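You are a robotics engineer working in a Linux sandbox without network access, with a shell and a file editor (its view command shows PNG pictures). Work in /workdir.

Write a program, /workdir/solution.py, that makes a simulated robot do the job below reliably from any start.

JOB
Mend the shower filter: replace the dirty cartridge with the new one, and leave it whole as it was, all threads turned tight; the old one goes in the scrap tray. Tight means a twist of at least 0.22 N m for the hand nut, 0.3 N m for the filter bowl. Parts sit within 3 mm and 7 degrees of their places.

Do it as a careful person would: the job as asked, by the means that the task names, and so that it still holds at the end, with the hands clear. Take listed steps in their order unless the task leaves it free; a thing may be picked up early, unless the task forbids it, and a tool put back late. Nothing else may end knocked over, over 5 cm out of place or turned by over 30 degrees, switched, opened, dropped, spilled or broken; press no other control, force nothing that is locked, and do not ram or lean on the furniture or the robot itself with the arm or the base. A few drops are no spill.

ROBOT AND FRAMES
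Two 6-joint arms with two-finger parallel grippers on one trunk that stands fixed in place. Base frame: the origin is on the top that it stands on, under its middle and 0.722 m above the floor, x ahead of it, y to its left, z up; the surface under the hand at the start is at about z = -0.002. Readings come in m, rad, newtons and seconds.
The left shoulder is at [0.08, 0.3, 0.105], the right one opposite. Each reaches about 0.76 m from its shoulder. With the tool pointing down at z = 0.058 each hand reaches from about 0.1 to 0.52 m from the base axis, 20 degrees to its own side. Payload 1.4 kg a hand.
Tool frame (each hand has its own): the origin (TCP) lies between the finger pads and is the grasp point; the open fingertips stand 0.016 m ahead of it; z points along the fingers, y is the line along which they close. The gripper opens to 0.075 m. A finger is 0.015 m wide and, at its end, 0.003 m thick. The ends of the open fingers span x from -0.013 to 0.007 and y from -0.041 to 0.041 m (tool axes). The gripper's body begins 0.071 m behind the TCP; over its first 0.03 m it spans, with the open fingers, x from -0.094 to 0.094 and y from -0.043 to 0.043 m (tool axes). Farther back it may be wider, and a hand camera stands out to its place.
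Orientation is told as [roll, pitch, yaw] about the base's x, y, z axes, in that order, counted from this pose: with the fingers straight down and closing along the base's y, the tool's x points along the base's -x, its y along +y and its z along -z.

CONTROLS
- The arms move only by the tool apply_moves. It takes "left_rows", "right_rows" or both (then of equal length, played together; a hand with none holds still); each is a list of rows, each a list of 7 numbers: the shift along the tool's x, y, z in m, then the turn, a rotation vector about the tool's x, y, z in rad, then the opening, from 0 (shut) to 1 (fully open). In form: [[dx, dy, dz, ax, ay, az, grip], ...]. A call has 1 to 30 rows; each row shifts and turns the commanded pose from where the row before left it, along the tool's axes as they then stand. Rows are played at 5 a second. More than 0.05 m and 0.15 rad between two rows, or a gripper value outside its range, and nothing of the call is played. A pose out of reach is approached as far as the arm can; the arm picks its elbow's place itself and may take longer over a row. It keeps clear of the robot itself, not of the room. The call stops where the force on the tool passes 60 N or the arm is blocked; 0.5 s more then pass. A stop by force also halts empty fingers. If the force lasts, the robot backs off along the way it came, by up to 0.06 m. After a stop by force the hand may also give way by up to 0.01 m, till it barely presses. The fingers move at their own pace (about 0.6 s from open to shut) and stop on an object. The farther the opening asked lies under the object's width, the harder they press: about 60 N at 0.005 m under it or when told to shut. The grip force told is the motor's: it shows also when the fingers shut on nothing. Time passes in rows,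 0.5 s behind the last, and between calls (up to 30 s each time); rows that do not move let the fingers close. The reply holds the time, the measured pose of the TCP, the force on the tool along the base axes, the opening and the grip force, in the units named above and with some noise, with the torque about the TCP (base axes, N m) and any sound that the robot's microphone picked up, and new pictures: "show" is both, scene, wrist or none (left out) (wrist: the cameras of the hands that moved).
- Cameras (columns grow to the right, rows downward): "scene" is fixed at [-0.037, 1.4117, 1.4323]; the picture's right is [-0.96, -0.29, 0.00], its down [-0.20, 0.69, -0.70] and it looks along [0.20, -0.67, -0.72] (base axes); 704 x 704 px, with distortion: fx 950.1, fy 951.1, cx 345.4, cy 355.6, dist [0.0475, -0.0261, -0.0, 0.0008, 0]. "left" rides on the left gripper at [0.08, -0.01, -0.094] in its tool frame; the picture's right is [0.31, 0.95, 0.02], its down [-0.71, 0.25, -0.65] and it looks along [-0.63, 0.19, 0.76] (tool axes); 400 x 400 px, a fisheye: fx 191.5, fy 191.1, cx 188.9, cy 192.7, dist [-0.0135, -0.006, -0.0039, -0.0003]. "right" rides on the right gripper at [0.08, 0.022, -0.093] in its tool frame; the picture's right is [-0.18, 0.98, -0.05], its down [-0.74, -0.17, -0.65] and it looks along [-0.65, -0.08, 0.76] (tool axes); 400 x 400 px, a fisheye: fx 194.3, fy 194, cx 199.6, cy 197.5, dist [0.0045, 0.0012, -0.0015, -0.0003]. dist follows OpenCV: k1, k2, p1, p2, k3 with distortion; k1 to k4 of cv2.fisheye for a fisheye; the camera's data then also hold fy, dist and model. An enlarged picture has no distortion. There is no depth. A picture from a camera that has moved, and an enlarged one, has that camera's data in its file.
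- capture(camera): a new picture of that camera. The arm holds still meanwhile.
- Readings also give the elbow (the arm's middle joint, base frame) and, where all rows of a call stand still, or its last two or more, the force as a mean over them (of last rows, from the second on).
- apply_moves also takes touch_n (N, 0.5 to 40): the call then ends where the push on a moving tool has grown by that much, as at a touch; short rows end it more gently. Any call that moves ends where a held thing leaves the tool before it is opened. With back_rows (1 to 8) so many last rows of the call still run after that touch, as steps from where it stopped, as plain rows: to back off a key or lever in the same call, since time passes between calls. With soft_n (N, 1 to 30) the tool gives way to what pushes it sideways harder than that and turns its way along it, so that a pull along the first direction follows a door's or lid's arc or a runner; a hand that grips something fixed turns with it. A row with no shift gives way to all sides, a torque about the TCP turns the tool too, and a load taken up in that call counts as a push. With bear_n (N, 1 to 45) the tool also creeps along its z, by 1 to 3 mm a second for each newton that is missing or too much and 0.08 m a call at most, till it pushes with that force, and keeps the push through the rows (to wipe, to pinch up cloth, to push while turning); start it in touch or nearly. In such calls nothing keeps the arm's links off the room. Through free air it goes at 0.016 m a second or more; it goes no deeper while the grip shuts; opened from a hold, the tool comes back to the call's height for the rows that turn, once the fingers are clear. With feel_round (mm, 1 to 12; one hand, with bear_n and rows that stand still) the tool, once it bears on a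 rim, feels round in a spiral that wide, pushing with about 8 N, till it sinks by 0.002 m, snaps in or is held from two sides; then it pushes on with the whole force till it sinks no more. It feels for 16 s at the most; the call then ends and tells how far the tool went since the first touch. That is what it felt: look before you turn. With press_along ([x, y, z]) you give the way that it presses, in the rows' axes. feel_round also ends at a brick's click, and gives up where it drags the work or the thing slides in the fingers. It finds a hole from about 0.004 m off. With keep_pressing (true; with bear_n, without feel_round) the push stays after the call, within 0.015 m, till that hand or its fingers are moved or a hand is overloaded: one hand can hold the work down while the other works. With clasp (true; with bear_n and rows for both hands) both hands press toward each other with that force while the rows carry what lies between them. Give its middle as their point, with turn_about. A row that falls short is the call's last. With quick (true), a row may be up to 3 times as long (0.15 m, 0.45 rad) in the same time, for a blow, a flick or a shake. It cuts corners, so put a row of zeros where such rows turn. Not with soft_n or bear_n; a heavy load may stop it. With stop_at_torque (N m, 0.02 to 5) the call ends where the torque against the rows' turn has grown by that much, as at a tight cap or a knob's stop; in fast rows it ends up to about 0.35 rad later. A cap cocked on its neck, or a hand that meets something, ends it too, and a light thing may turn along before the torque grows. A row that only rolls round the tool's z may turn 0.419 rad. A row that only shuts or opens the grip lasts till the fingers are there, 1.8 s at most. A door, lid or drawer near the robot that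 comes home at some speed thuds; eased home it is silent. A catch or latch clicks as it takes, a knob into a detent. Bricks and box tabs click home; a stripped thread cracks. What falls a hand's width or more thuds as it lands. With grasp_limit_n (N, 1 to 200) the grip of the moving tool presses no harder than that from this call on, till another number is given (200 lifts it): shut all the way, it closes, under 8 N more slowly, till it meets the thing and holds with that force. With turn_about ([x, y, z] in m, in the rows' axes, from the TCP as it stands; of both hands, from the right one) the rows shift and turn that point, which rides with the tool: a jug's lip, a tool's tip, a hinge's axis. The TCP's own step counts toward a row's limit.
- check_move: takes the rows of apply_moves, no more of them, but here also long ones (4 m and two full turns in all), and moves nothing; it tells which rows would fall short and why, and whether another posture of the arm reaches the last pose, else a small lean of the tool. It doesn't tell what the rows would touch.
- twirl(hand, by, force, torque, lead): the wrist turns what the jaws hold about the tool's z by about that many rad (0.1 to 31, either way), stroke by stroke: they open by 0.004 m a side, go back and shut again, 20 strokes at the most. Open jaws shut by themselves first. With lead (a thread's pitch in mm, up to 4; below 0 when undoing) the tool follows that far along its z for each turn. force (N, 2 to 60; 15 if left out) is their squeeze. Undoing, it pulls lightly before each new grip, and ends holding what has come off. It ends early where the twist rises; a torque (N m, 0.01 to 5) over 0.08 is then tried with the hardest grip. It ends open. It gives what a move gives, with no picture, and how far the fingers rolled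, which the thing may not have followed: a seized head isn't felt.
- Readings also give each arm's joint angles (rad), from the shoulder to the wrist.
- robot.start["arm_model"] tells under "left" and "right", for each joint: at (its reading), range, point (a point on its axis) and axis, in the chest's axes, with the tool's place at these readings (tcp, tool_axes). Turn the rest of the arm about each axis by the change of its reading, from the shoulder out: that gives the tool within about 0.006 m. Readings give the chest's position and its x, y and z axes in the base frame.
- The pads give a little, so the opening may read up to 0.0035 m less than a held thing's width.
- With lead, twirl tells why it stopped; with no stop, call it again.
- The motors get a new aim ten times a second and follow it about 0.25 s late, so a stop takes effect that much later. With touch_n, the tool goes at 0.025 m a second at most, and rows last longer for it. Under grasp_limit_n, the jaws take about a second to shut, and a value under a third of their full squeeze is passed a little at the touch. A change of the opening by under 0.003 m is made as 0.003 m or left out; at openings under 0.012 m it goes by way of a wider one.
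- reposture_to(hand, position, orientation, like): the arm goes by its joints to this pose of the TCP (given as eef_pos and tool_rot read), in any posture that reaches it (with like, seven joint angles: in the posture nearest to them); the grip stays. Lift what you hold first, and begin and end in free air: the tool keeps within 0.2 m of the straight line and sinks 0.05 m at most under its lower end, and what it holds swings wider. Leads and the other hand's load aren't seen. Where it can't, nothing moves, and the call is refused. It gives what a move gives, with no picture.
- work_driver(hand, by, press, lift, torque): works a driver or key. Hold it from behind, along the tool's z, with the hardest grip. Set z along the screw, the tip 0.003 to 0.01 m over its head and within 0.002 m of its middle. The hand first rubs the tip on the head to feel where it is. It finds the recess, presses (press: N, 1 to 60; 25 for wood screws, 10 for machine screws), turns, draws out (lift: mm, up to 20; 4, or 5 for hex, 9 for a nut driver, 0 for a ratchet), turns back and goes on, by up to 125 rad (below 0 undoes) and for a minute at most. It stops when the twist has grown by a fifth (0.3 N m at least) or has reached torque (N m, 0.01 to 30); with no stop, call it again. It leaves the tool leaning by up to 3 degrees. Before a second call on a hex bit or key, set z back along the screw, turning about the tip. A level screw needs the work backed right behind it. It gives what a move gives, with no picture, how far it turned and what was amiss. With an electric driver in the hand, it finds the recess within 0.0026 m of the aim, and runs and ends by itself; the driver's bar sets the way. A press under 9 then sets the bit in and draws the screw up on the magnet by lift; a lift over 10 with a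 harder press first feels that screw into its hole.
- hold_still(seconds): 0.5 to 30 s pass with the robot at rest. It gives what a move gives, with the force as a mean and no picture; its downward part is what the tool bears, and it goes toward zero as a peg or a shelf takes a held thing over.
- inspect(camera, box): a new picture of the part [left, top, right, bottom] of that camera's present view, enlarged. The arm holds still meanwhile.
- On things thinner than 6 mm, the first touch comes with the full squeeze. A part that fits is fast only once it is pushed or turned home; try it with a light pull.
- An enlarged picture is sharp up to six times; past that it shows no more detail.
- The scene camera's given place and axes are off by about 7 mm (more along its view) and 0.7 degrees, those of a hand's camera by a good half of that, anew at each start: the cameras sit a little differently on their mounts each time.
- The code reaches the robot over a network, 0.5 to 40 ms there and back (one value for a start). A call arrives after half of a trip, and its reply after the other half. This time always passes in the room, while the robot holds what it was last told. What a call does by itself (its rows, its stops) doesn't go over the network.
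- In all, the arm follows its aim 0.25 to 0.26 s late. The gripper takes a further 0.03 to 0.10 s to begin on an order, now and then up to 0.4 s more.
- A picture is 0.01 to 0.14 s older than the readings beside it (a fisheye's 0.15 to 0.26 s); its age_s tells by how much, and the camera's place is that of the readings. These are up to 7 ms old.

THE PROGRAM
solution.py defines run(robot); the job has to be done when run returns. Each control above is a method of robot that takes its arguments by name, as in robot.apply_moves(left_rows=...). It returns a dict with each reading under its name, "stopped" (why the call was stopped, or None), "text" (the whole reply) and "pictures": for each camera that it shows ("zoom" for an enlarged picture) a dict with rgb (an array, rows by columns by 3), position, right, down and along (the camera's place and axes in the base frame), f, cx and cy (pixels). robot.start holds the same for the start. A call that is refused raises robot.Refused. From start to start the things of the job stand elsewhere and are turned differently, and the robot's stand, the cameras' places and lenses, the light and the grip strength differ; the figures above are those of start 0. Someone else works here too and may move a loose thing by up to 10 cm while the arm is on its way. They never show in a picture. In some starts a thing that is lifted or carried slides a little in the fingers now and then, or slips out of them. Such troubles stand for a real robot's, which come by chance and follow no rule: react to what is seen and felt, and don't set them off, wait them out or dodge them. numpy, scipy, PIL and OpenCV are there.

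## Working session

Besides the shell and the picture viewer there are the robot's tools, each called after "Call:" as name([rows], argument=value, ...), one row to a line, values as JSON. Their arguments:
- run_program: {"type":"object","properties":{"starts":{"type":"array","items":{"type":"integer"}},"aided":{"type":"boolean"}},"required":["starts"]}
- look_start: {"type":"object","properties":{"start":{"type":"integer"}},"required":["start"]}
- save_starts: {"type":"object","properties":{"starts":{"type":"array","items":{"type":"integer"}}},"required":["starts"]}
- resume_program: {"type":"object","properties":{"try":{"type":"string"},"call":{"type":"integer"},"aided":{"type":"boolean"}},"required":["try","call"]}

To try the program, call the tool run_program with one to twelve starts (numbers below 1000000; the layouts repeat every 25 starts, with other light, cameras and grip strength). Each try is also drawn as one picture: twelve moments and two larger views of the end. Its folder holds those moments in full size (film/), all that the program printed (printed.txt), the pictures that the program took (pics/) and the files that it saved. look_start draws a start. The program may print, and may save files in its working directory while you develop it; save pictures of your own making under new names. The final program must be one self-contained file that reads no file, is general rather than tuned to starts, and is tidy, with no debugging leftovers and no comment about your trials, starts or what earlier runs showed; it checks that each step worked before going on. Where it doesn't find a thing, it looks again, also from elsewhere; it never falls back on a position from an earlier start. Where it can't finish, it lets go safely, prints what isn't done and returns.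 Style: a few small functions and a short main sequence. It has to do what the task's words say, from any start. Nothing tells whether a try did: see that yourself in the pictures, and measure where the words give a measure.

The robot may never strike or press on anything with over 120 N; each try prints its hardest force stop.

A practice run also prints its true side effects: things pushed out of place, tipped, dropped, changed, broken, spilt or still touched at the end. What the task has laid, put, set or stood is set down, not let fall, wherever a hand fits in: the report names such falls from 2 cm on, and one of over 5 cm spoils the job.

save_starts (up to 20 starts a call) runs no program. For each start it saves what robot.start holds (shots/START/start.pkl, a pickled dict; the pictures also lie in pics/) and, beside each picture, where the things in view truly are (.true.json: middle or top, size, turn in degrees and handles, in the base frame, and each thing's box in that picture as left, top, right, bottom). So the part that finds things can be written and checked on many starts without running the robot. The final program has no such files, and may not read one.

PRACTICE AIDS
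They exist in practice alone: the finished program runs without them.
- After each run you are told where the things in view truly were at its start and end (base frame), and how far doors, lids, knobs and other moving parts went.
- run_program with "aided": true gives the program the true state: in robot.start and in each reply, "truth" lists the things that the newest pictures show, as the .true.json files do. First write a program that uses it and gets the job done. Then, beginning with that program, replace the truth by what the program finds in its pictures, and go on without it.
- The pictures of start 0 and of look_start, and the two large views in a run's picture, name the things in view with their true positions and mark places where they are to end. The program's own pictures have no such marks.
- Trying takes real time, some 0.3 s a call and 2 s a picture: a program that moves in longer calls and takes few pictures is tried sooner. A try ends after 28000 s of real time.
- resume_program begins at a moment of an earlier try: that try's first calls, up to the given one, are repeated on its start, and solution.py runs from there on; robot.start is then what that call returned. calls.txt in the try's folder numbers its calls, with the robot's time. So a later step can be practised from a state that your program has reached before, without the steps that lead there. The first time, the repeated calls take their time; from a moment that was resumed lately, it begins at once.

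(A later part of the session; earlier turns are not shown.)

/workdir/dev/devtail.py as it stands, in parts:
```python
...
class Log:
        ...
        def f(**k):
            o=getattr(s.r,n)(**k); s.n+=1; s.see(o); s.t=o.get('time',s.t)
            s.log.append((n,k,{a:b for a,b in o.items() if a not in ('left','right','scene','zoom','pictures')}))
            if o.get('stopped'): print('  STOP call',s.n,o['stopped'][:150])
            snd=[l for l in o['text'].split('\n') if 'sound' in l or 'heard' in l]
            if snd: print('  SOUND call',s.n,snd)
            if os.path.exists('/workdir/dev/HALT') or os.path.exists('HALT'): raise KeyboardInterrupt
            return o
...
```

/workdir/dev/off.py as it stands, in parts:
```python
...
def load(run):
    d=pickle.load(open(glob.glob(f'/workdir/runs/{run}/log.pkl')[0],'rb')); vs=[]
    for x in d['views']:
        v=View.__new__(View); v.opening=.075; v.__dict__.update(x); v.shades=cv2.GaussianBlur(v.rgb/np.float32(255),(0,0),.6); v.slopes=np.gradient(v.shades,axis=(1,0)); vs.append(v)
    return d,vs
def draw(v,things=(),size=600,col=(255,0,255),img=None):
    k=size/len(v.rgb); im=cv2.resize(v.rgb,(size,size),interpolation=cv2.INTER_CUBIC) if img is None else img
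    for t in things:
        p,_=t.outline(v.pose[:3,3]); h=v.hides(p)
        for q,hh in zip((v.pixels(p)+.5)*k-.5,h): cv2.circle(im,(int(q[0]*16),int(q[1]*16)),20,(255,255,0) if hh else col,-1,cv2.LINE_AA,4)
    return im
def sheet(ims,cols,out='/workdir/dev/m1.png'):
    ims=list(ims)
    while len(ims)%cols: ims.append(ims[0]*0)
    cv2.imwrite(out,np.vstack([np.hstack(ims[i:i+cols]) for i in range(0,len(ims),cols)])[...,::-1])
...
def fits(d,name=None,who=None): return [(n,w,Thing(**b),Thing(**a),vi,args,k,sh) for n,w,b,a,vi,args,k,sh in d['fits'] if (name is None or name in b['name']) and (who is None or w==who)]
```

View /workdir/runs/018_start110/film.png

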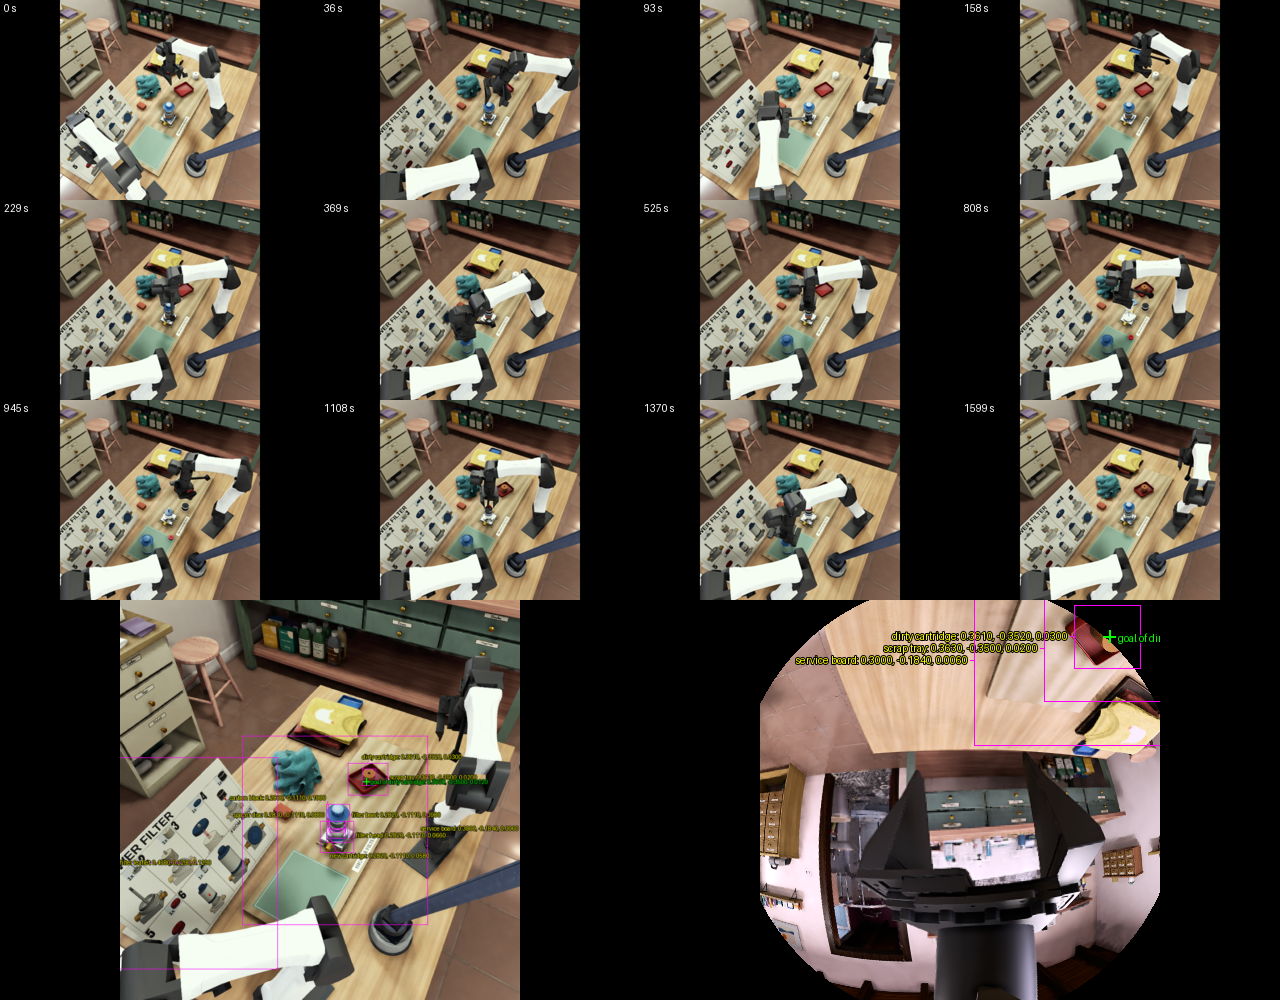

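```bash
cd /workdir/runs && sed -n '135,400p' 018_start110/out.txt | sed -E 's/\(\[[0-9., -]*\], /(/; s/  +/ /g; s/\[ /[/g' | cut -c1-130 | grep -v CHECKP | awk '$1<800 || $1>915'
```

```text
435 t658 > put_aside spacer disc
435 t658 > locate spacer disc
444 fit best1 spacer disc 0.64 at [284.5 -112.7 78.7] d [-1.1 0.7 -0.3] tilt [0.2 0.7] s0.996 err [3.5 -2.7 -1.3] 0
444 t675 > pick_up right spacer disc [0.346 -0.229 0.004] [0.346 -0.229 0.054]
447 fit pick_up spacer disc 0.68 at [284.6 -112.7 78.8] d [0.1 0.1 0.1] tilt [0.3 0.6] s0.996 err [3.6 -2.7 -1.2] 0
449 < shut_on right spacer disc 25 z 80.9 lag [0.1 -0.5 0.7 -8.4] w 43.5 Tz 0.0 (-75.0, 0)
451 fit see_in_hand spacer disc 0.71 at [284.6 -112.1 146.4] d [0.3 0.9 0. ] tilt [-0.4 1.3] s0.996 err [3.6 -2.1 -1.6] 0
451 t684 > set_down right [0.346 -0.229 0.004]
454 fit see_in_hand spacer disc 0.75 at [345.8 -229.4 158.5] d [0.1 0.2 -0.2] tilt [0.1 0.7] s0.996 err [3.8 -3.4 -2.5] 1
457 fit see_in_hand spacer disc 0.76 at [346. -229.6 78.4] d [0.1 0.1 -0.2] tilt [0.2 0.7] s0.996 err [4. -2.6 -2.6] 0
471 < touch_down right z 12.0 lag [0.4 0.9 -1.8 -1. ] w 43.3 Tz -0.01 (-75.0, 0)
476 fit set_down spacer disc 0.79 at [345.4 -229.7 9.6] d [0.1 0.2 0.2] tilt [0. 0.3] s0.996 err [3.4 -2.7 -2.4] 0
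476 t706 > scrap dirty cartridge
476 t706 > locate dirty cartridge
485 fit best1 dirty cartridge 0.58 at [284.1 -112.9 56.6] d [-1.4 0.5 -0. ] tilt [0. 0.4] s0.994 err [3.1 -2.9 -1.4] 0
485 t720 > pick_up right dirty cartridge [0.365 -0.355 0.007] [0.365 -0.355 0.057]
488 fit pick_up dirty cartridge 0.57 at [284.1 -112.6 56.6] d [0.1 0.3 -0.1] tilt [-0.4 0.8] s0.994 err [3.1 -2.6 -1.4] 0
491 < shut_on right dirty cartridge 25 z 63.3 lag [0.2 1.2 2.2 3.6] w 38.9 Tz 0.0 (-75.0, 0)
493 fit see_in_hand dirty cartridge 0.69 at [286.4 -112.9 161.3] d [1.4 0.3 0.2] tilt [-0.3 0.9] s0.994 err [4.4 -2.9 -1.7] 0
493 t732 > set_down right [0.365 -0.355 0.011]
496 fit see_in_hand dirty cartridge 0.74 at [363.6 -357.7 150.8] d [0.4 -0.2 -0.3] tilt [0.1 0.5] s0.994 err [4.6 -4.7 -3.2] 1
499 fit see_in_hand dirty cartridge 0.74 at [364.8 -357.9 92.2] d [0.2 -0. -0.1] tilt [0.1 0.2] s0.994 err [4.8 -3.9 -2.8] 1
515 < touch_down right z 34.4 lag [0.3 0.6 -1.5 2.1] w 38.9 Tz -0.07 (-75.0, 0)
520 fit set_down dirty cartridge 0.73 at [365. -356.2 26.6] d [0.2 0. -1. ] tilt [0.2 0.5] s0.994 err [4. -4.2 -3.4] 0
520 t755 > install new cartridge
529 fit best1 rod 0.59 at [285.6 -113.1 110.5] d [-0.3 0.2 0.6] tilt [-0. 0.4] s0.995
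529 t772 > locate new cartridge
538 fit best1 new cartridge 0.62 at [386.5 -510.9 23.4] d [-0.1 0.4 0.3] tilt [0.9 1.1] s0.993 err [1.5 -4.9 -2.6] 0
538 t787 > pick_up right new cartridge [0.285 -0.113 0.039] [0.286 -0.113 0.152]
541 fit pick_up new cartridge 0.69 at [386.3 -510.9 23.4] d [-0.2 -0.1 -0. ] tilt [0.8 1.3] s0.993 err [1.3 -4.9 -2.6] 0
543 < shut_on right new cartridge 25 z 30.7 lag [0.2 -0.8 1.6 -6.6] w 38.9 Tz -0.02 (-75.0, 0)
545 fit see_in_hand new cartridge 0.70 at [386.8 -510.3 51.2] d [0.6 0.2 -0.7] tilt [0.6 1.7] s0.993 err [1.8 -5.3 -2.8] 1
548 fit see_in_hand new cartridge 0.74 at [283.8 -112.6 158.9] d [0.2 0.1 -0.3] tilt [-0.4 0.3] s0.993 err [4.8 -2.6 -2.1] 1
551 fit see_in_hand new cartridge 0.75 at [283.8 -112.4 158.8] d [0.1 0. -0.1] tilt [-0.4 0.2] s0.993 err [4.8 -2.4 -2.2] 1
554 t806 > slip_on right [0.286 -0.113 0.122] 0.01
555 fit see_in_hand new cartridge 0.74 at [285.6 -112.7 159.5] d [0.1 0. -0.1] tilt [-0.4 -0.4] s0.993 err [4.6 -2.7 -2.5] 1
561 slip_on sw-0.02 z 147.3 lag [0.3 0.2 -4. 0.1] w 38.9 Tz -0.01 (-75.0, 0) foot [-2.6 3.1 -1. ]
563 fit see_in_hand new cartridge 0.73 at [282.2 -110.5 145.4] d [-0. 0. -0.] tilt [-0.6 -0.2] s0.993 err [5.2 -2.5 -2.6] 1
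566 slip_on sw-0.00 z 140.4 lag [-0.2 -0.2 2.9 -3.3] w 38.9 Tz -0.01 (-75.0, 0) foot [-0. 0.1 -7.9]
573 < touch_down right z 64.8 lag [-0.5 -0.1 -2.6 -0.4] w 38.9 Tz 0.01 (-75.0, 0)
577 t827 > locate new cartridge
586 fit best1 new cartridge 0.62 at [284.3 -113.6 57.2] d [-1.4 -0.9 0.8] tilt [-0.3 0.3] s0.993 err [3.3 -2.6 -0.8] 0
586 t841 > install spacer disc
595 fit best1 rod 0.57 at [285.5 -113.1 110.7] d [-0.1 0.1 0.2] tilt [-0. 0.4] s0.995
595 t855 > locate spacer disc
604 fit best1 spacer disc 0.64 at [345.2 -230.4 10.7] d [-0.2 -0.8 1.2] tilt [0.1 0.9] s0.994 err [3.2 -3.4 -1.3] 0
604 t869 > pick_up right spacer disc [0.285 -0.113 0.075] [0.286 -0.113 0.152]
607 fit pick_up spacer disc 0.79 at [344.3 -231.2 10.4] d [-0.9 -0.7 -0.3] tilt [0.1 0.8] s0.994 err [2.3 -4.2 -1.6] 0
609 < shut_on right spacer disc 25 z 10.9 lag [2. -1.1 2.8 -6.3] w 45.9 Tz -0.01 (-75.0, 0)
611 fit see_in_hand spacer disc 0.76 at [345.5 -231. 41.1] d [-0.9 -1. -1.1] tilt [0.1 0.5] s0.994 err [2.5 -4. -2.9] 0
614 fit see_in_hand spacer disc 0.76 at [286.3 -112.8 159.4] d [0.1 0.1 -0.2] tilt [0.7 0.3] s0.994 err [4.3 -2.8 -1.6] 1
617 fit see_in_hand spacer disc 0.77 at [285.8 -112.3 146.5] d [0.1 0.1 -0.1] tilt [0.7 0.2] s0.994 err [4.8 -2.3 -1.5] 1
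618 t891 > slip_on right [0.286 -0.113 0.122] 0.01
619 fit see_in_hand spacer disc 0.77 at [285.9 -112.2 146.4] d [0.1 0. -0.1] tilt [0.8 0.2] s0.994 err [4.9 -2.2 -1.6] 1
626 slip_on sw-0.01 z 127.3 lag [-0.4 -0.3 -4. 3. ] w 45.9 Tz 0.04 (-75.0, 0) foot [-1.9 3.5 -1. ]
628 fit see_in_hand spacer disc 0.76 at [282.6 -110.6 133. ] d [0.1 0.1 -0.1] tilt [0.5 0.1] s0.994 err [4.6 -2.6 -2. ] 1
635 slip_on sw-0.00 z 121.7 lag [0.3 0.1 1.7 1.9] w 45.9 Tz 0.0 (-75.0, 0) foot [-0.3 -0.1 -6.7]
642 < touch_down right z 80.2 lag [-0. -0.6 -2. 1.9] w 45.9 Tz 0.02 (-75.0, 0)
646 t914 > locate spacer disc
655 fit best1 spacer disc 0.63 at [284.2 -113.6 79.5] d [-0.9 -1.1 1.1] tilt [0.4 0.6] s0.994 err [3.2 -2.6 -0.5] 0
655 t928 > install carbon block
664 fit best1 rod 0.59 at [285.4 -113.1 110.7] d [-0.1 0. -0. ] tilt [-0. 0.4] s0.995
664 t942 > locate carbon block
673 fit best1 carbon block 0.70 at [263.6 -242.8 23.1] d [-0.6 -0.1 0.5] tilt [-0.1 0.6] s1.001 err [2.6 -2.8 0.1] 0
673 t956 > pick_up right carbon block [0.285 -0.113 0.084] [0.286 -0.113 0.152]
676 fit pick_up carbon block 0.78 at [263.3 -242.7 22.7] d [-0.3 0.1 -0.3] tilt [0.2 0.5] s1.001 err [2.3 -2.7 -0.3] 0
680 < shut_on right carbon block 25 z 29.4 lag [-1. -0.7 -0.4 -6.3] w 40.1 Tz 0.02 (-75.0, 0)
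682 fit see_in_hand carbon block 0.81 at [262.2 -244.2 51.6] d [0.3 0.1 -0.4] tilt [-0.2 1.4] s1.001 err [3.2 -3.2 -0.4] 0
685 fit see_in_hand carbon block 0.78 at [285.7 -113.3 156.3] d [0.1 0. -0.1] tilt [1. 0.4] s1.001 err [4.7 -2.3 -1.7] 1
688 fit see_in_hand carbon block 0.79 at [285.3 -113.7 156.1] d [-0. 0. 0.] tilt [0.8 0.9] s1.001 err [4.3 -2.7 -1.9] 0
689 t974 > slip_on right [0.285 -0.113 0.122] 0.01
690 fit see_in_hand carbon block 0.78 at [285.3 -113.7 156.1] d [0. 0. -0.] tilt [0.8 0.9] s1.001 err [4.3 -2.7 -1.9] 0
697 slip_on sw-0.01 z 143.6 lag [0.5 0.2 -4.7 0.2] w 39.9 Tz -0.03 (-75.0, 0) foot [-2.8 3.1 -0.3]
699 fit see_in_hand carbon block 0.79 at [282.2 -110.8 141.3] d [0. -0. -0.] tilt [0.8 0.9] s1.001 err [4.2 -2.8 -1.7] 0
706 slip_on sw0.00 z 134.5 lag [1. -0.1 4.5 0.3] w 39.9 Tz 0.01 (-75.0, 0) foot [-1.1 0. -9.5]
709 < touch_down right z 112.6 lag [-0.4 -0.2 -3.9 0.4] w 39.9 Tz 0.05 (-75.0, 0)
713 t995 > locate carbon block
722 fit best1 carbon block 0.71 at [285.4 -112.8 98.6] d [0.4 0. -7.1] tilt [0.8 0.7] s1.000 err [3.4 -2.8 -1.4] 0
722 t1008 > install hand nut
731 fit best1 rod 0.51 at [285.6 -113.4 119. ] d [0.2 -0.3 0.4] tilt [-0. 0.4] s0.995
731 t1022 > locate hand nut
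740 fit best1 hand nut 0.55 at [190.8 -30. 14.7] d [0.1 -0.7 -0. ] tilt [-0.3 0.6] s0.998 err [1.8 -2. 0.7] 0
740 fit best13 hand nut 0.55 at [190.8 -30. 14.7] d [-0.1 0. 0. ] tilt [-0.3 1. ] s0.999 err [1.8 -2. 0.7] 0
740 t1038 > pick_up right hand nut [0.286 -0.113 0.116] [0.286 -0.113 0.152]
743 fit pick_up hand nut 0.67 at [190.6 -29.3 14.5] d [-0.2 0.7 -0.2] tilt [-0.3 0.9] s0.999 err [1.6 -1.3 0.5] 0
746 < shut_on right hand nut 25 z 15.3 lag [-0.4 -0.9 1.9 0.9] w 25.0 Tz -0.01 (-75.0, 0)
748 fit see_in_hand hand nut 0.62 at [190.2 -30.3 45.5] d [-0.3 0.8 -0.4] tilt [-0.5 0.9] s0.999 err [2.2 -1.3 0.5] 0
751 fit see_in_hand hand nut 0.69 at [286.1 -113.3 160.4] d [-0.2 0.1 -0. ] tilt [-0.3 -0.3] s0.999 err [3.1 -3.3 -0.6] 1
754 fit see_in_hand hand nut 0.69 at [286.3 -114.2 148.2] d [-0.1 0. 0.1] tilt [-0.3 -0.3] s0.999 err [3.3 -3.2 -0.8] 1
756 t1061 > slip_on right [0.286 -0.113 0.122] 0.0
757 fit see_in_hand hand nut 0.70 at [285.8 -113.8 148.2] d [-0.1 -0. 0.1] tilt [-0.2 -0.2] s0.999 err [2.8 -2.8 -0.8] 1
760 slip_on sw-0.01 z 129.2 lag [0.4 -0.8 -3.1 -2.6] w 25.0 Tz -0.03 (-75.0, 0) foot [-2.9 3.9 0.4]
762 fit see_in_hand hand nut 0.66 at [282. -110. 134.3] d [-0.1 -0. 0.1] tilt [-0.2 -0.3] s0.999 err [3. -3. -0.7] 1
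769 slip_on sw0.00 z 126.8 lag [0.4 0.4 -0.7 0.5] w 25.0 Tz 0.04 (-75.0, 0) foot [-0.4 -0.3 -2. ]
770 install sw0.00 z 126.9 lag [0.4 0.3 -0.8 -0.3] w 25.0 Tz -0.05 (-75.0, 0)
770 t1072 > screw_tight right hand nut
774 fit take_hold hand nut 0.48 at [285. -113.7 126.1] d [-0.2 -0.1 -0. ] tilt [0.1 -0.3] s0.999 err [3. -3.7 -0.9] 0
777 < shut_on right hand nut 12 z 129.3 lag [-0.2 -1.1 -0.7 -2.9] w 25.7 Tz 0.02 (-75.0, 0)
778 swing_to sw-1.45 z 127.9 lag [-2.1 0.6 0.2 -5.3] w 25.7 Tz 0.02 (-75.0, 0)
783 fit take_hold hand nut 0.59 at [286.3 -113.7 125.1] d [1.3 0.1 -1. ] tilt [0.1 -0.3] s0.999 err [4.3 -3.7 -0.9] 0
785 < shut_on right hand nut 12 z 126.9 lag [0.5 -0.1 0.7 -5.3] w 25.3 Tz -0.01 (-75.0, 0)
786 swing_to sw-1.45 z 126.3 lag [0.3 -0.6 0.6 -5.5] w 25.2 Tz 0.05 (-75.0, 0)
791 fit take_hold hand nut 0.59 at [286.1 -113.6 124.5] d [-0.2 0.1 -0.6] tilt [0.1 -0.2] s0.999 err [4.1 -3.6 -1.5] 0
795 < shut_on right hand nut 12 z 127.5 lag [-0.5 1.2 -0.6 -0.3] w 24.1 Tz 0.03 (-75.0, 0)
796 swing_to sw-1.45 z 126.3 lag [0.6 -1.1 0. -10. ] w 24.1 Tz 0.1 (-76.0, 0)
 STOP call 888 stopped in row 15 (right hand): the torque grew by the amount asked; the commanded pose is now the measured one
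921 fit best1 hand nut 0.60 at [285.6 -113.1 119.6] d [0.2 1.5 -0.9] tilt [0.1 0.8] s1.001 err [3.6 -3.1 -0.4] 0
921 t1351 > install filter bowl
921 t1351 > locate hand nut
930 fit best1 hand nut 0.61 at [285.9 -113.2 119.3] d [0.2 -0.1 -0.3] tilt [0.1 0.9] s1.002 err [3.9 -3.2 -0.7] 0
930 t1365 > locate filter bowl
939 fit best1 filter bowl 0.55 at [239.6 97.6 63.6] d [-0.9 -0.5 0.5] tilt [0.1 0.7] s0.992 err [3.6 -2.4 -1.4] 0
939 fit best13 filter bowl 0.55 at [239.6 97.6 63.6] d [0. -0. -0.] tilt [0.1 0.7] s0.992 err [3.6 -2.4 -1.4] 0
939 t1381 > pick_up right filter bowl [0.285 -0.113 0.04 ] [0.286 -0.113 0.152]
942 fit pick_up filter bowl 0.61 at [240.4 97.6 63.9] d [0.8 -0. 0.4] tilt [0.4 0.5] s0.992 err [4.4 -2.4 -1.1] 0
947 < shut_on right filter bowl 25 z 117.6 lag [-0.1 -0.1 -2.3 0.4] w 32.0 Tz -0.02 (-77.0, 0)
949 fit see_in_hand filter bowl 0.59 at [240.3 98.1 92.9] d [0.2 0.5 -0. ] tilt [0.8 0.3] s0.992 err [3.3 -1.9 -2.1] 0
952 fit see_in_hand filter bowl 0.58 at [288. -113.2 200.4] d [0.1 0.1 0.1] tilt [0.5 0.1] s0.992 err [4. -2.2 -1.6] 0
955 fit see_in_hand filter bowl 0.59 at [287.7 -113.5 200.9] d [0. 0. -0.] tilt [0.5 0.1] s0.992 err [4.7 -2.5 -2.1] 0
959 t1406 > slip_on right [0.285 -0.113 0.049] 0.0
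960 fit see_in_hand filter bowl 0.59 at [286.1 -113.3 199.1] d [-0. 0. -0.] tilt [0.7 0.5] s0.992 err [5.1 -2.3 -1.9] 0
967 slip_on sw-0.01 z 158.4 lag [0.6 0.7 -1.4 -1.8] w 32.0 Tz -0.03 (-77.0, 0) foot [-2.9 2.8 -1.3]
969 fit see_in_hand filter bowl 0.48 at [283.1 -110.6 110.3] d [-0.1 -0. -0. ] tilt [0.5 0.4] s0.992 err [4.1 -2.6 -1.7] 0
976 slip_on sw0.00 z 155.5 lag [0.7 -0.7 1.5 -1.5] w 32.0 Tz 0.04 (-77.0, 0) foot [-1.1 0.9 -4.2]
977 install sw0.00 z 155.8 lag [0.6 -0.8 1.2 -2.2] w 32.0 Tz -0.01 (-77.0, 0)
977 t1422 > screw_tight right filter bowl
981 fit take_hold filter bowl 0.51 at [284.9 -113.4 101.7] d [0. -0.6 -0.1] tilt [0.4 0.6] s0.992 err [2.9 -3.4 -1.3] 0
983 < shut_on right filter bowl 12 z 152.7 lag [0.2 -1. 0.7 -3.2] w 32.5 Tz 0.0 (-77.0, 0)
984 swing_to sw-1.30 z 151.4 lag [-1.5 0.1 1.2 -1.3] w 32.5 Tz 0.1 (-77.0, 0)
989 fit take_hold filter bowl 0.45 at [285.4 -113.3 100.9] d [0.5 0. -0.8] tilt [0.2 0.8] s0.992 err [3.4 -3.3 -2.1] 0
993 < shut_on right filter bowl 12 z 152.0 lag [0.1 0.1 0.5 0. ] w 32.5 Tz 0.0 (-77.0, 0)
994 swing_to sw-1.30 z 150.9 lag [-0.3 0. 0.9 -9. ] w 32.5 Tz 0.08 (-77.0, 0)
999 fit take_hold filter bowl 0.43 at [286. -113.6 99.9] d [0.6 -0.3 -0.9] tilt [0. 0.7] s0.992 err [4. -3.6 -2.1] 0
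1003 < shut_on right filter bowl 12 z 151.5 lag [0.4 0.7 0.2 -2.1] w 32.5 Tz 0.01 (-77.0, 0)
1004 swing_to sw-1.30 z 150.1 lag [0.9 -0.7 0.7 -17.7] w 32.5 Tz 0.06 (-77.0, 0)
1009 fit take_hold filter bowl 0.50 at [285.7 -114. 99.2] d [-0.3 -0.3 -0.7] tilt [-0.1 0.7] s0.992 err [3.7 -4. -1.8] 0
1011 < shut_on right filter bowl 12 z 149.9 lag [0.9 -0.7 1. -11. ] w 32.6 Tz 0.04 (-77.0, 0)
1012 swing_to sw-1.45 z 148.2 lag [-0.6 0. 1.8 -6.7] w 32.6 Tz 0.08 (-77.0, 0)
1017 fit take_hold filter bowl 0.51 at [285.8 -113.6 98.1] d [0.1 0.4 -1.1] tilt [-0.2 0.7] s0.992 err [3.8 -3.6 -1.9] 0
1020 < shut_on right filter bowl 12 z 148.8 lag [0.2 0.6 1.1 -7.3] w 32.5 Tz -0.02 (-77.0, 0)
1021 swing_to sw-1.45 z 147.4 lag [-0. -0.7 1.5 -14. ] w 32.5 Tz 0.1 (-77.0, 0)
1026 fit take_hold filter bowl 0.49 at [285.8 -113.8 97.4] d [0. -0.2 -0.7] tilt [-0.3 0.5] s0.992 err [3.8 -3.8 -1.6] 0
1031 < shut_on right filter bowl 12 z 150.7 lag [0.4 -0.3 -1.6 0.7] w 32.1 Tz 0.01 (-77.0, 0)
1032 swing_to sw-1.45 z 149.0 lag [-0.1 -0. -0.8 -10.2] w 32.1 Tz 0.06 (-77.0, 0)
1034 comes_off sw-1.45 z 150.0 lag [-1.1 -0.4 4.3 -2. ] w 32.1 Tz 0.04 (-77.0, 0)
1035 < comes_off right filter bowl z 149.2 lag [-0.9 0.1 -1. -0.4] w 32.1 Tz 0.04 (-77.0, 0)
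1040 fit take_hold filter bowl 0.50 at [286.3 -113.5 96.7] d [-0.7 -0.1 -1.6] tilt [-0.3 0.5] s0.992 err [4.3 -3.5 -1.3] 0
1043 < shut_on right filter bowl 12 z 147.3 lag [0.8 0.1 1.1 -8.6] w 32.5 Tz -0.01 (-77.0, 0)
 STOP call 1044 stopped in row 25 (right hand): the torque grew by the amount asked; the commanded pose is now the measured one
1044 swing_to sw-0.95 z 146.2 lag [0. 0. 0. 0.] w 32.5 Tz -0.28 (-75.0, 0)
1048 fit take_hold filter bowl 0.51 at [285.1 -113.5 95.5] d [-1.2 0.1 -1.2] tilt [-0.1 0.5] s0.992 err [4.1 -2.5 -2.5] 0
1051 < shut_on right filter bowl 200 z 146.9 lag [-0.1 -0.3 0.3 -20.4] w 32.1 Tz 0.0 (-75.0, 0)
1052 swing_to sw0.47 z 146.6 lag [-0.2 -0.2 0.7 -37.3] w 32.1 Tz 0.16 (-76.0, 0)
1053 swing_to sw0.44 z 146.5 lag [-0.5 -0. 0.7 -52.1] w 32.1 Tz 0.28 (-76.0, 0)
1054 swing_to sw0.41 z 146.5 lag [-0.5 -0.1 0.7 -55.1] w 32.1 Tz 0.27 (-76.0, 0)
1055 swing_to sw0.38 z 146.2 lag [-0.8 -1. 1. -54.3] w 32.1 Tz 0.25 (-77.0, 0)
1056 swing_to sw0.35 z 146.2 lag [-0.7 -1. 1. -54.3] w 32.1 Tz 0.3 (-77.0, 0)
1057 swing_to sw0.32 z 146.1 lag [-0.6 -1. 1. -56.3] w 32.1 Tz 0.36 (-77.0, 0)
1058 swing_to sw0.29 z 146.1 lag [-0.7 -0.9 1. -60.1] w 32.1 Tz 0.33 (-77.0, 0)
1059 swing_to sw0.26 z 146.2 lag [-0.6 -1. 0.9 -61.9] w 32.1 Tz 0.35 (-77.0, 0)
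1060 swing_to sw0.23 z 146.1 lag [-0.7 -0.9 1. -64. ] w 32.1 Tz 0.38 (-77.0, 0)
1061 swing_to sw0.20 z 146.1 lag [-0.8 -0.9 1. -68. ] w 32.1 Tz 0.4 (-77.0, 0)
1062 swing_to sw0.17 z 146.1 lag [-0.9 -0.8 1. -70. ] w 32.1 Tz 0.46 (-77.0, 0)
1063 swing_to sw0.14 z 146.1 lag [-1. -0.7 1. -98. ] w 32.1 Tz 0.71 (-77.0, 0)
1067 t1581 > locate filter bowl
1076 fit best1 filter bowl 0.55 at [285.6 -113.6 96.3] d [0.5 -0.2 0.8] tilt [0. 0.5] s0.991 err [3.6 -2.6 -1.7] 0
real time 2271 cpu 43 sim 1598.9
```

```bash
cd /workdir/runs && f(){ sed -E 's/\(\[[0-9., -]*\], /(/; s/  +/ /g; s/\[ /[/g' | cut -c1-130 | grep -v CHECKP; }; head -14 018_start112/out.txt | f; tail -32 018_start112/out.txt | head -14 | f; echo; grep -n "install" 018_start113/out.txt | head -10; awk '$1>=610 && $1<870' 018_start113/out.txt | grep -v File | f
```

```text
2 t0 > survey right
41 fit find_mount fingers 0.72 at [-0.8 -2.9 2.6] d [-0.8 -2.9 2.6] tilt [0.1 0.3] s1.000
41 t50 > survey left
81 fit find_mount fingers 0.68 at [-0.8 4.9 9.2] d [-0.8 4.9 9.2] tilt [-0.3 0.1] s1.000
81 fit find_filter filter bowl 0.47 at [336.7 211.8 103.8] d [-3.3 -0.2 5.8] tilt [-0.1 0.9] s1.035 err [-1.3 4.8 4.8] 0
90 fit best1 filter bowl 0.53 at [337.3 211.4 104.5] d [0.6 -0.3 0.7] tilt [-0.2 0.9] s1.041 err [-0.7 4.4 5.5] 0
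90 fit best5 mat 0.66 at [355.6 412.9 9.4] d [3.6 0.9 -3.5] tilt [-0.4 0.9] s1.037
91 fit best1 mat 0.66 at [356. 417. 10.] d [0.4 4.1 0.6] tilt [-0.1 1.1] s1.038
91 t135 > find_tray
100 < see_tray scrap tray True
100 t152 > locate new cartridge
112 fit best1 new cartridge 0.26 at [313. -241.9 28.4] d [1. 2.1 -0.4] tilt [0.2 0.3] s1.042 err [9. 0.1 4.4] 0
112 fit best13 new cartridge 0.72 at [312.8 -242.1 15.4] d [-0.2 -0.2 -13. ] tilt [-0.1 0.2] s1.039 err [8.8 -0.1 -8.6] 0
589 fit see_in_hand new cartridge 0.59 at [244.8 97.5 94.5] d [-0. 0. -0.5] tilt [1. -0.3] s1.040 err [5.8 -1.5 -6.5] 0
Traceback (most recent call last):
 File "solution.py", line 1214, in run
 try: fn(robot)
 ~~^^^^^^^
 File "solution.py", line 1134, in run
 persist(bench, install, part)
 ~~~~~~~^^^^^^^^^^^^^^^^^^^^^^
 File "solution.py", line 1222, in persist
 save(bench,step.__name__+'_'+part.name.split()[0]); return step(bench,part)
 ~~~~^^^^^^^^^^^^
 File "solution.py", line 1181, in g
 r=f(*a,**k); arm=next((x for x in a if isinstance(x,Arm)),None)
 File "solution.py", line 1077, in install

171:CHECKPOINT install_new call 554
172:554 t780 > install new cartridge
190:CHECKPOINT install_spacer call 628
191:628 t867 > install spacer disc
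209:CHECKPOINT install_carbon call 698
210:698 t948 > install carbon block
228:CHECKPOINT install_hand call 770
229:770 t1038 > install hand nut
296:    persist(bench, install, part)
303:  File "solution.py", line 1089, in install
615 < touch_down left z 64.8 lag [-0.3 -0.3 -2.8 -7.8] w 41.8 Tz 0.01 (-101.0, 0)
619 t853 > locate new cartridge
628 fit best1 new cartridge 0.61 at [360.7 275.7 56.2] d [-0.8 -0.7 0.9] tilt [0. 0.7] s1.024 err [-2.3 0.7 -1.8] 0
628 t867 > install spacer disc
637 fit best1 rod 0.60 at [361.7 275.9 111. ] d [0.2 -0.2 0.1] tilt [-0.2 0.3] s1.026
637 t880 > locate spacer disc
646 fit best1 spacer disc 0.71 at [265.4 184.2 10.1] d [-0.8 -0.3 0.4] tilt [-0.2 0.7] s1.025 err [-2.6 1.2 -0.9] 0
646 t894 > pick_up left spacer disc [0.362 0.276 0.075] [0.362 0.276 0.153]
649 fit pick_up spacer disc 0.77 at [265.2 184.2 9.9] d [-0.2 -0.1 -0.2] tilt [-0.1 0.7] s1.025 err [-2.8 1.2 -1.1] 0
651 < shut_on left spacer disc 25 z 11.6 lag [0.2 -0.5 1.6 -7.6] w 47.3 Tz 0.01 (-101.0, 0)
653 fit see_in_hand spacer disc 0.75 at [265.4 185. 39.9] d [-0.2 0.6 -0.4] tilt [-0.1 0.6] s1.025 err [-2.6 1. -1.1] 0
656 fit see_in_hand spacer disc 0.72 at [364.9 276.3 146.8] d [0.1 -0. -0.2] tilt [0. -0.6] s1.025 err [-0.1 1.3 -3.2] 1
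659 fit see_in_hand spacer disc 0.72 at [364.7 276.4 147.3] d [0.1 0. -0.1] tilt [0.1 -0.5] s1.025 err [-0.3 0.4 -2.7] 1
663 t912 > slip_on left [0.362 0.276 0.123] 0.01
664 fit see_in_hand spacer disc 0.71 at [361.6 275.8 146.9] d [0.1 0. -0.1] tilt [-0.2 0.2] s1.025 err [0.6 0.8 -3.1] 1
669 slip_on sw-0.01 z 128.0 lag [0. -0.2 -3.2 -0.9] w 47.3 Tz -0.03 (-101.0, 0) foot [0.5 4.1 -1.8]
671 fit see_in_hand spacer disc 0.73 at [361.3 280.2 133.2] d [0.1 0.1 -0. ] tilt [0. -0.4] s1.025 err [0.3 1.2 -2.8] 1
678 slip_on sw0.00 z 122.2 lag [0.1 0.2 2.6 2.5] w 47.3 Tz -0.01 (-101.0, 0) foot [-0.2 -0.2 -7.6]
685 < touch_down left z 79.8 lag [0.1 0. -1.7 2.9] w 47.3 Tz 0.0 (-101.0, 0)
689 t934 > locate spacer disc
698 fit best1 spacer disc 0.68 at [361.1 275.4 78.3] d [-0.4 -0.1 0.9] tilt [-0. 0.4] s1.024 err [-0.9 1.4 -2.7] 0
698 t948 > install carbon block
707 fit best1 rod 0.57 at [361.7 276. 110.7] d [-0. 0.2 -0.3] tilt [-0.2 0.3] s1.026
707 t962 > locate carbon block
716 fit best1 carbon block 0.74 at [460.1 369.5 18.5] d [-0.4 0.2 -0.9] tilt [0.9 -0.1] s1.027 err [-1.9 1.5 -3.5] 0
716 t977 > pick_up left carbon block [0.362 0.276 0.083] [0.362 0.276 0.152]
719 fit pick_up carbon block 0.75 at [459.6 369.1 18.6] d [-0.5 -0.3 0.1] tilt [0.4 0.4] s1.027 err [-2.4 1.1 -3.4] 0
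722 < shut_on left carbon block 25 z 21.6 lag [1. 0.7 3.3 3.1] w 42.6 Tz 0.02 (-101.0, 0)
724 fit see_in_hand carbon block 0.76 at [458.5 369.7 48.6] d [-1.1 0.3 0.2] tilt [0.1 1.1] s1.027 err [-1.5 1.7 -3.4] 1
727 fit see_in_hand carbon block 0.76 at [361.2 275.4 168.6] d [0.1 -0. 0. ] tilt [-0.5 0.1] s1.027 err [0.2 1.4 -2.4] 1
730 fit see_in_hand carbon block 0.77 at [361.7 275.3 157.4] d [-0. 0. 0.] tilt [-0.5 0.3] s1.027 err [-0.3 1.3 -1.6] 1
734 t1002 > slip_on left [0.362 0.276 0.122] 0.01
735 fit see_in_hand carbon block 0.77 at [361.9 276.6 158.7] d [0. -0. -0.] tilt [-0.4 -0.2] s1.027 err [-0.1 1.6 -1.3] 1
742 slip_on sw-0.01 z 140.7 lag [0.1 -0.1 -5. 2.3] w 42.6 Tz 0.0 (-101.0, 0) foot [0.7 4.1 -0. ]
744 fit see_in_hand carbon block 0.77 at [360.3 280.3 143.1] d [-0. 0. 0.] tilt [-0.3 0.3] s1.027 err [-0.7 1.3 -1.9] 1
751 slip_on sw-0.00 z 131.7 lag [0.2 -0.7 4. -2.8] w 42.6 Tz 0.03 (-101.0, 0) foot [-0.4 0.7 -9. ]
757 < touch_down left z 101.8 lag [0. -0.3 -2. -3. ] w 42.6 Tz 0.02 (-101.0, 0)
761 t1024 > locate carbon block
770 fit best1 carbon block 0.71 at [361.7 277. 98.4] d [0.3 -0. -0.6] tilt [0.6 -0. ] s1.025 err [-1.3 1. -1.6] 0
770 t1038 > install hand nut
779 fit best1 rod 0.53 at [362. 276.1 118.8] d [0.3 0. -0.1] tilt [-0.2 0.3] s1.026
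779 t1052 > locate hand nut
788 fit best1 hand nut 0.54 at [328. 418.6 11. ] d [0.2 0.5 -0.1] tilt [0.1 0.5] s1.030 err [-2. 1.6 -1. ] 0
788 fit best13 hand nut 0.54 at [328. 418.6 11.1] d [-0. -0. 0.] tilt [0. 0.7] s1.030 err [-2. 1.6 -0.9] 0
788 t1067 > pick_up left hand nut [0.362 0.276 0.115] [0.362 0.276 0.152]
791 fit pick_up hand nut 0.65 at [327.7 418.5 10.9] d [-0.3 -0.1 -0.1] tilt [0.1 0.6] s1.030 err [-2.3 1.5 -1.1] 0
793 < shut_on left hand nut 25 z 11.7 lag [1.7 1.2 2. 0.4] w 25.4 Tz 0.02 (-101.0, 0)
795 fit see_in_hand hand nut 0.58 at [328.4 418. 40.8] d [-0.2 -0.8 -0.2] tilt [-0. 0.4] s1.030 err [-1.6 2. -1.2] 0
798 fit see_in_hand hand nut 0.62 at [360.2 275.7 161.2] d [-0.1 -0.1 0.1] tilt [-0.2 0.2] s1.030 err [0.2 1.7 -1.8] 0
801 fit see_in_hand hand nut 0.65 at [361.4 276.1 147.6] d [-0.1 -0.1 0.1] tilt [0.1 0.2] s1.030 err [-0.6 1.1 -1.4] 0
802 t1085 > slip_on left [0.362 0.276 0.122] 0.0
803 fit see_in_hand hand nut 0.64 at [361.3 276. 147.8] d [-0.1 -0. 0.1] tilt [0.1 0.3] s1.030 err [-0.7 1. -1.2] 0
810 slip_on sw-0.01 z 128.9 lag [0.4 -0.8 -3.1 -2.5] w 25.4 Tz -0.02 (-101.0, 0) foot [0.1 4.8 0.4]
812 fit see_in_hand hand nut 0.64 at [361.2 281. 135.3] d [-0.1 0. 0.1] tilt [0.1 0.3] s1.030 err [-0.8 1. -1.7] 0
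818 slip_on sw0.00 z 128.1 lag [0.1 0.4 -2.4 0.6] w 25.2 Tz -0.02 (-100.0, 0) foot [-0. -0.4 -0.3]
820 fit see_in_hand hand nut 0.65 at [361.4 275.6 129.8] d [-0.2 -0.1 0.1] tilt [0.3 1. ] s1.030 err [-1.6 0.6 -1.2] 0
827 slip_on sw-0.00 z 128.8 lag [0. -1.3 -3.3 -4.5] w 25.2 Tz 0.05 (-100.0, 0) foot [0.1 2.1 0.6]
829 fit see_in_hand hand nut 0.64 at [361.2 278.2 134.7] d [-0.1 -0. 0.1] tilt [0.1 0.3] s1.030 err [-1.8 1.2 -1.3] 1
835 slip_on sw-0.00 z 128.3 lag [-0.7 0.9 -2.9 0.5] w 25.0 Tz 0.02 (-100.0, 0) foot [0.8 -0.4 0.2]
837 fit see_in_hand hand nut 0.64 at [361.7 275.8 129.8] d [-0.6 -0. -0.4] tilt [0.2 0.8] s1.030 err [-1.3 0.8 -1.2] 0
844 slip_on sw-0.00 z 128.2 lag [-0.6 0.3 -2.4 -0.8] w 24.8 Tz 0.02 (-100.0, 0) foot [0.4 0.2 -0.3]
846 fit see_in_hand hand nut 0.64 at [361.1 276.5 135. ] d [-0.1 0. 0.1] tilt [0.1 0.6] s1.030 err [-0.9 1.5 -1. ] 0
853 slip_on sw-0.00 z 128.7 lag [-0.4 0.3 -3. -0.6] w 24.6 Tz 0.03 (-100.0, 0) foot [-0.3 0.2 0.3]
855 fit see_in_hand hand nut 0.66 at [361.3 276.3 130.7] d [0.1 -0.1 0.2] tilt [0.1 1.1] s1.030 err [-1.7 1.3 -0.3] 0
862 slip_on sw0.00 z 128.9 lag [0.3 0.4 -3.3 -0.1] w 24.6 Tz -0.02 (-100.0, 0) foot [-1.2 -1. 0.6]
864 fit see_in_hand hand nut 0.66 at [360. 275.1 136.2] d [-0. -0. 0.1] tilt [0.3 0.7] s1.030 err [-2. 1.1 -0.8] 1
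```

```bash
cd /workdir/runs && f(){ sed -E 's/\(\[[0-9., -]*\], /(/; s/  +/ /g; s/\[ /[/g' | cut -c1-130 | grep -v CHECKP; }; awk '$1>=865' 018_start113/out.txt | grep "slip_on sw" | sed -E 's/  +/ /g; s/slip_on sw[-0-9.]* //; s/Tz [-0-9.]*//' ; grep -B6 -A4 "comes_off left hand nut True" 018_start113/out.txt | f; echo; grep -B5 -A2 "comes_off.*hand nut True" 018_start110/out.txt | f; echo;  grep -B5 -A2 "comes_off.*hand nut True" 018_start112/out.txt | f; echo; awk '$1>=880 && $1<=915' 018_start110/out.txt | f
```

```text
871 z 128.7 lag [ 0.1 0.5 -3.2 -2.3] w 24.6  ([0.363, 0.275, 0.066], -101.0, 0) foot [-1.3 0.2 0.5]
880 z 129.5 lag [ 0.6 0.3 -4.1 0.8] w 24.6  ([0.363, 0.275, 0.066], -101.0, 0) foot [-0.1 -2. 1.4]
889 z 129.5 lag [-0.4 0.1 -4.1 0.4] w 24.6  ([0.363, 0.275, 0.066], -101.0, 0) foot [1.8 0.9 1.4]
898 z 128.6 lag [ 0.8 1. -3.3 -0.2] w 24.6  ([0.363, 0.275, 0.066], -100.0, 0) foot [-1.3 0.2 0.6]
907 z 128.8 lag [ 0.8 0.8 -3.5 1. ] w 24.6  ([0.363, 0.275, 0.066], -100.0, 0) foot [-1.4 0.3 0.8]
916 z 128.8 lag [ 0.7 0.6 -3.5 3.2] w 24.6  ([0.363, 0.275, 0.066], -100.0, 0) foot [-1. 0.5 0.8]
925 z 128.8 lag [ 1.6 0.5 -3.6 -3.4] w 24.6  ([0.363, 0.275, 0.066], -100.0, 0) foot [-1. 0.7 0.9]
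934 z 128.6 lag [ 1.4 -0.3 -3.4 -1.7] w 24.6  ([0.364, 0.274, 0.066], -100.0, 0) foot [-0.1 -1.1 0.7]
943 z 128.6 lag [ 0.5 0.5 -3.4 -2.5] w 24.6  ([0.364, 0.275, 0.066], -100.0, 0) foot [0.2 0.7 0.7]
952 z 129.4 lag [-0.9 -0.1 -4.2 -0.5] w 24.6  ([0.364, 0.275, 0.066], -100.0, 0) foot [ 2.5 -1.4 1.5]
961 z 128.4 lag [ 2. -0.2 -3.8 0.2] w 24.6  ([0.364, 0.274, 0.066], -101.0, 0) foot [-0.7 -1.2 1.1]
970 z 129.1 lag [-1.2 1.5 -4.4 -0.1] w 24.6  ([0.364, 0.274, 0.066], -101.0, 0) foot [ 2.6 -3. 1.7]
976 z 128.2 lag [-0.9 0.3 -4.1 0.3] w 24.6  ([0.363, 0.274, 0.066], -101.0, 0) foot [ 2.3 -1.7 1.5]
985 z 127.1 lag [ 2. 0.3 -3.1 0.7] w 24.6  ([0.363, 0.274, 0.066], -100.0, 0) foot [-1. -1.8 0.4]
994 z 126.7 lag [ 1.8 0.1 -2.8 0.8] w 24.6  ([0.363, 0.274, 0.066], -100.0, 0) foot [-0.8 -1.5 0.1]
1003 z 127.1 lag [ 1.5 0.1 -3.2 0. ] w 24.6  ([0.363, 0.274, 0.066], -100.0, 0) foot [-0.5 -1.5 0.5]
1012 z 126.6 lag [ 0.7 -0.1 -2.8 -0.3] w 24.6  ([0.364, 0.274, 0.066], -101.0, 0) foot [ 0.4 -1.3 0.1]
1021 z 127.5 lag [-1.3 0.1 -3.6 -0.5] w 24.6  ([0.364, 0.274, 0.066], -101.0, 0) foot [ 3.3 -0.3 1. ]
385 comes_off sw1.45 z 131.5 lag [0.5 0.2 3. -1.2] w 25.6 Tz -0.02 (-100.0, 0)
386 < comes_off left hand nut z 130.5 lag [-0.5 -0.3 -0.2 -2.8] w 25.6 Tz 0.0 (-100.0, 0)
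391 fit take_hold hand nut 0.61 at [361.8 275.8 127.8] d [0.8 0.4 -1.1] tilt [0. -0.2] s1.030 err [-1.2 0.8 -2.2] 0
394 < shut_on left hand nut 200 z 130.5 lag [-0.6 0.7 -0. 3.5] w 26.0 Tz 0.0 (-101.0, 0)
395 swing_to sw1.45 z 129.3 lag [-0.3 -1.1 1.8 9.4] w 26.0 Tz -0.03 (-101.0, 0)
397 comes_off sw1.45 z 133.1 lag [-0.5 -1.1 1.6 -1.5] w 26.0 Tz -0.04 (-101.0, 0)
397 < comes_off left hand nut True z 133.1 lag [-0.5 -1.1 1.6 -1.5] w 26.0 Tz -0.04 (-101.0, 0)
400 fit see_in_hand hand nut 0.59 at [360.6 276.9 147.5] d [-0.3 0.1 0.3] tilt [0. -0.3] s1.030 err [0.6 1.9 -2.5] 1
400 t619 > set_down left [0.329 0.417 0.004]
403 fit see_in_hand hand nut 0.59 at [328.3 416.6 160.3] d [-0.2 -0.1 0.2] tilt [-0.2 -0.1] s1.030 err [0.3 1.6 -1.7] 1
406 fit see_in_hand hand nut 0.59 at [327.9 418.1 79.6] d [-0.1 -0.1 0.2] tilt [-0.5 0.2] s1.030 err [-1.1 1.1 -1.4] 1

355 < comes_off right hand nut z 127.4 lag [0.3 -0. 0.4 1.3] w 25.5 Tz -0.03 (-75.0, 0)
360 fit take_hold hand nut 0.61 at [285.6 -113. 125.3] d [0.6 0.8 0.3] tilt [-0.1 0.2] s0.997 err [3.6 -3. -0.7] 0
365 < shut_on right hand nut 30 z 129.0 lag [-0.7 -0.1 -1.2 4. ] w 25.2 Tz 0.04 (-75.0, 0)
366 swing_to sw1.45 z 129.3 lag [0.1 0.1 -1. 2.8] w 25.0 Tz -0.03 (-75.0, 0)
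368 comes_off sw1.45 z 136.6 lag [0.1 0.2 -2.1 -7.4] w 25.0 Tz -0.04 (-75.0, 0)
368 < comes_off right hand nut True z 136.6 lag [0.1 0.2 -2.1 -7.4] w 25.0 Tz -0.04 (-75.0, 0)
371 fit see_in_hand hand nut 0.63 at [284.9 -115.1 145.5] d [-0.5 -0.4 -0.6] tilt [-0.1 0.5] s0.997 err [3.9 -3.1 -0.5] 1
371 t593 > set_down right [0.19 -0.029 0.007]

384 < comes_off left hand nut z 136.6 lag [-0.8 -0.7 0.4 -1.9] w 25.0 Tz 0.0 (-96.0, 0)
389 fit take_hold hand nut 0.53 at [337.2 211.6 135.1] d [0.3 -1. 1.1] tilt [0.1 0.2] s1.044 err [-0.8 4.6 6.1] 0
394 < shut_on left hand nut 200 z 137.6 lag [-0.5 0.3 0.2 2.5] w 26.2 Tz -0.01 (-96.0, 0)
395 swing_to sw1.45 z 137.5 lag [-0.4 -0.6 0.9 6.8] w 25.9 Tz -0.01 (-96.0, 0)
397 comes_off sw1.45 z 144.1 lag [-0.5 -0.6 -1.3 -6.7] w 25.9 Tz -0.01 (-96.0, 0)
397 < comes_off left hand nut True z 144.1 lag [-0.5 -0.6 -1.3 -6.7] w 25.9 Tz -0.01 (-96.0, 0)
400 fit see_in_hand hand nut 0.58 at [336.4 211.5 156.8] d [-0.4 0.4 0.2] tilt [-0.2 0.5] s1.044 err [0.4 5.5 5.8] 1
400 t619 > set_down left [0.286 0.36 0.012]

882 fit take_hold hand nut 0.61 at [285.9 -114.1 119.9] d [-0. -0. -0.2] tilt [-0. 0.4] s0.999 err [3.9 -3.1 -1.1] 0
887 < shut_on right hand nut 12 z 122.5 lag [0.4 0.2 -0.1 -1.6] w 24.1 Tz -0.04 (-76.0, 0)
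888 swing_to sw-0.04 z 121.9 lag [0. 0. 0. 0.] w 24.1 Tz -0.04 (-76.0, 0)
892 fit take_hold hand nut 0.62 at [285.5 -114.6 120.5] d [-0.4 -0.4 0.6] tilt [-0. 0.4] s0.999 err [3.5 -3.6 0.5] 0
896 < shut_on right hand nut 200 z 122.9 lag [0.5 -0.8 0.1 -9.3] w 25.2 Tz -0.02 (-76.0, 0)
897 swing_to sw0.47 z 122.6 lag [0.7 -0.7 0.3 -29.5] w 25.2 Tz 0.13 (-77.0, 0)
898 swing_to sw0.44 z 122.5 lag [0.4 -0.5 0.4 -35.2] w 25.2 Tz 0.19 (-77.0, 0)
899 swing_to sw0.41 z 122.5 lag [0.4 -0.4 0.4 -39.2] w 25.2 Tz 0.21 (-77.0, 0)
900 swing_to sw0.38 z 122.6 lag [0.1 -0.8 0.4 -38.2] w 25.2 Tz 0.25 (-77.0, 0)
901 swing_to sw0.35 z 122.6 lag [0.1 -0.8 0.4 -43.2] w 25.2 Tz 0.23 (-77.0, 0)
902 swing_to sw0.32 z 122.6 lag [0.1 -0.8 0.3 -45.1] w 25.2 Tz 0.34 (-77.0, 0)
903 swing_to sw0.29 z 122.5 lag [-0. -0.9 0.4 -46.5] w 25.2 Tz 0.31 (-77.0, 0)
904 swing_to sw0.26 z 122.5 lag [0. -0.9 0.4 -48.4] w 25.2 Tz 0.35 (-77.0, 0)
905 swing_to sw0.23 z 122.6 lag [0.1 -0.8 0.3 -52.4] w 25.2 Tz 0.41 (-77.0, 0)
906 swing_to sw0.20 z 122.6 lag [0. -0.9 0.3 -57.4] w 25.2 Tz 0.41 (-77.0, 0)
907 swing_to sw0.17 z 122.6 lag [0.1 -1.1 0.3 -61.3] w 25.2 Tz 0.44 (-77.0, 0)
908 swing_to sw0.14 z 122.6 lag [0. -1. 0.3 -63.5] w 25.2 Tz 0.54 (-77.0, 0)
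912 t1338 > locate hand nut
```

```bash
cd /workdir/dev && cat > w1.py <<'EOF'
from off import *
d,vs=load('018_start113')
F=[f for f in fits(d,'hand nut') if f[0]>=803][:6]
R=[f for f in fits(d,'rod') if f[0]==779][-1]
ims=[draw(vs[f[4][0]],[f[3],R[3]] ,400) for f in F[:3]]+[draw(vs[f[4][0]],[] ,400) for f in F[:3]]+[draw(vs[i],[R[3]],400) for i in R[4]]
sheet(ims,3)
EOF
python3 w1.py
```

```text
(no output)
```

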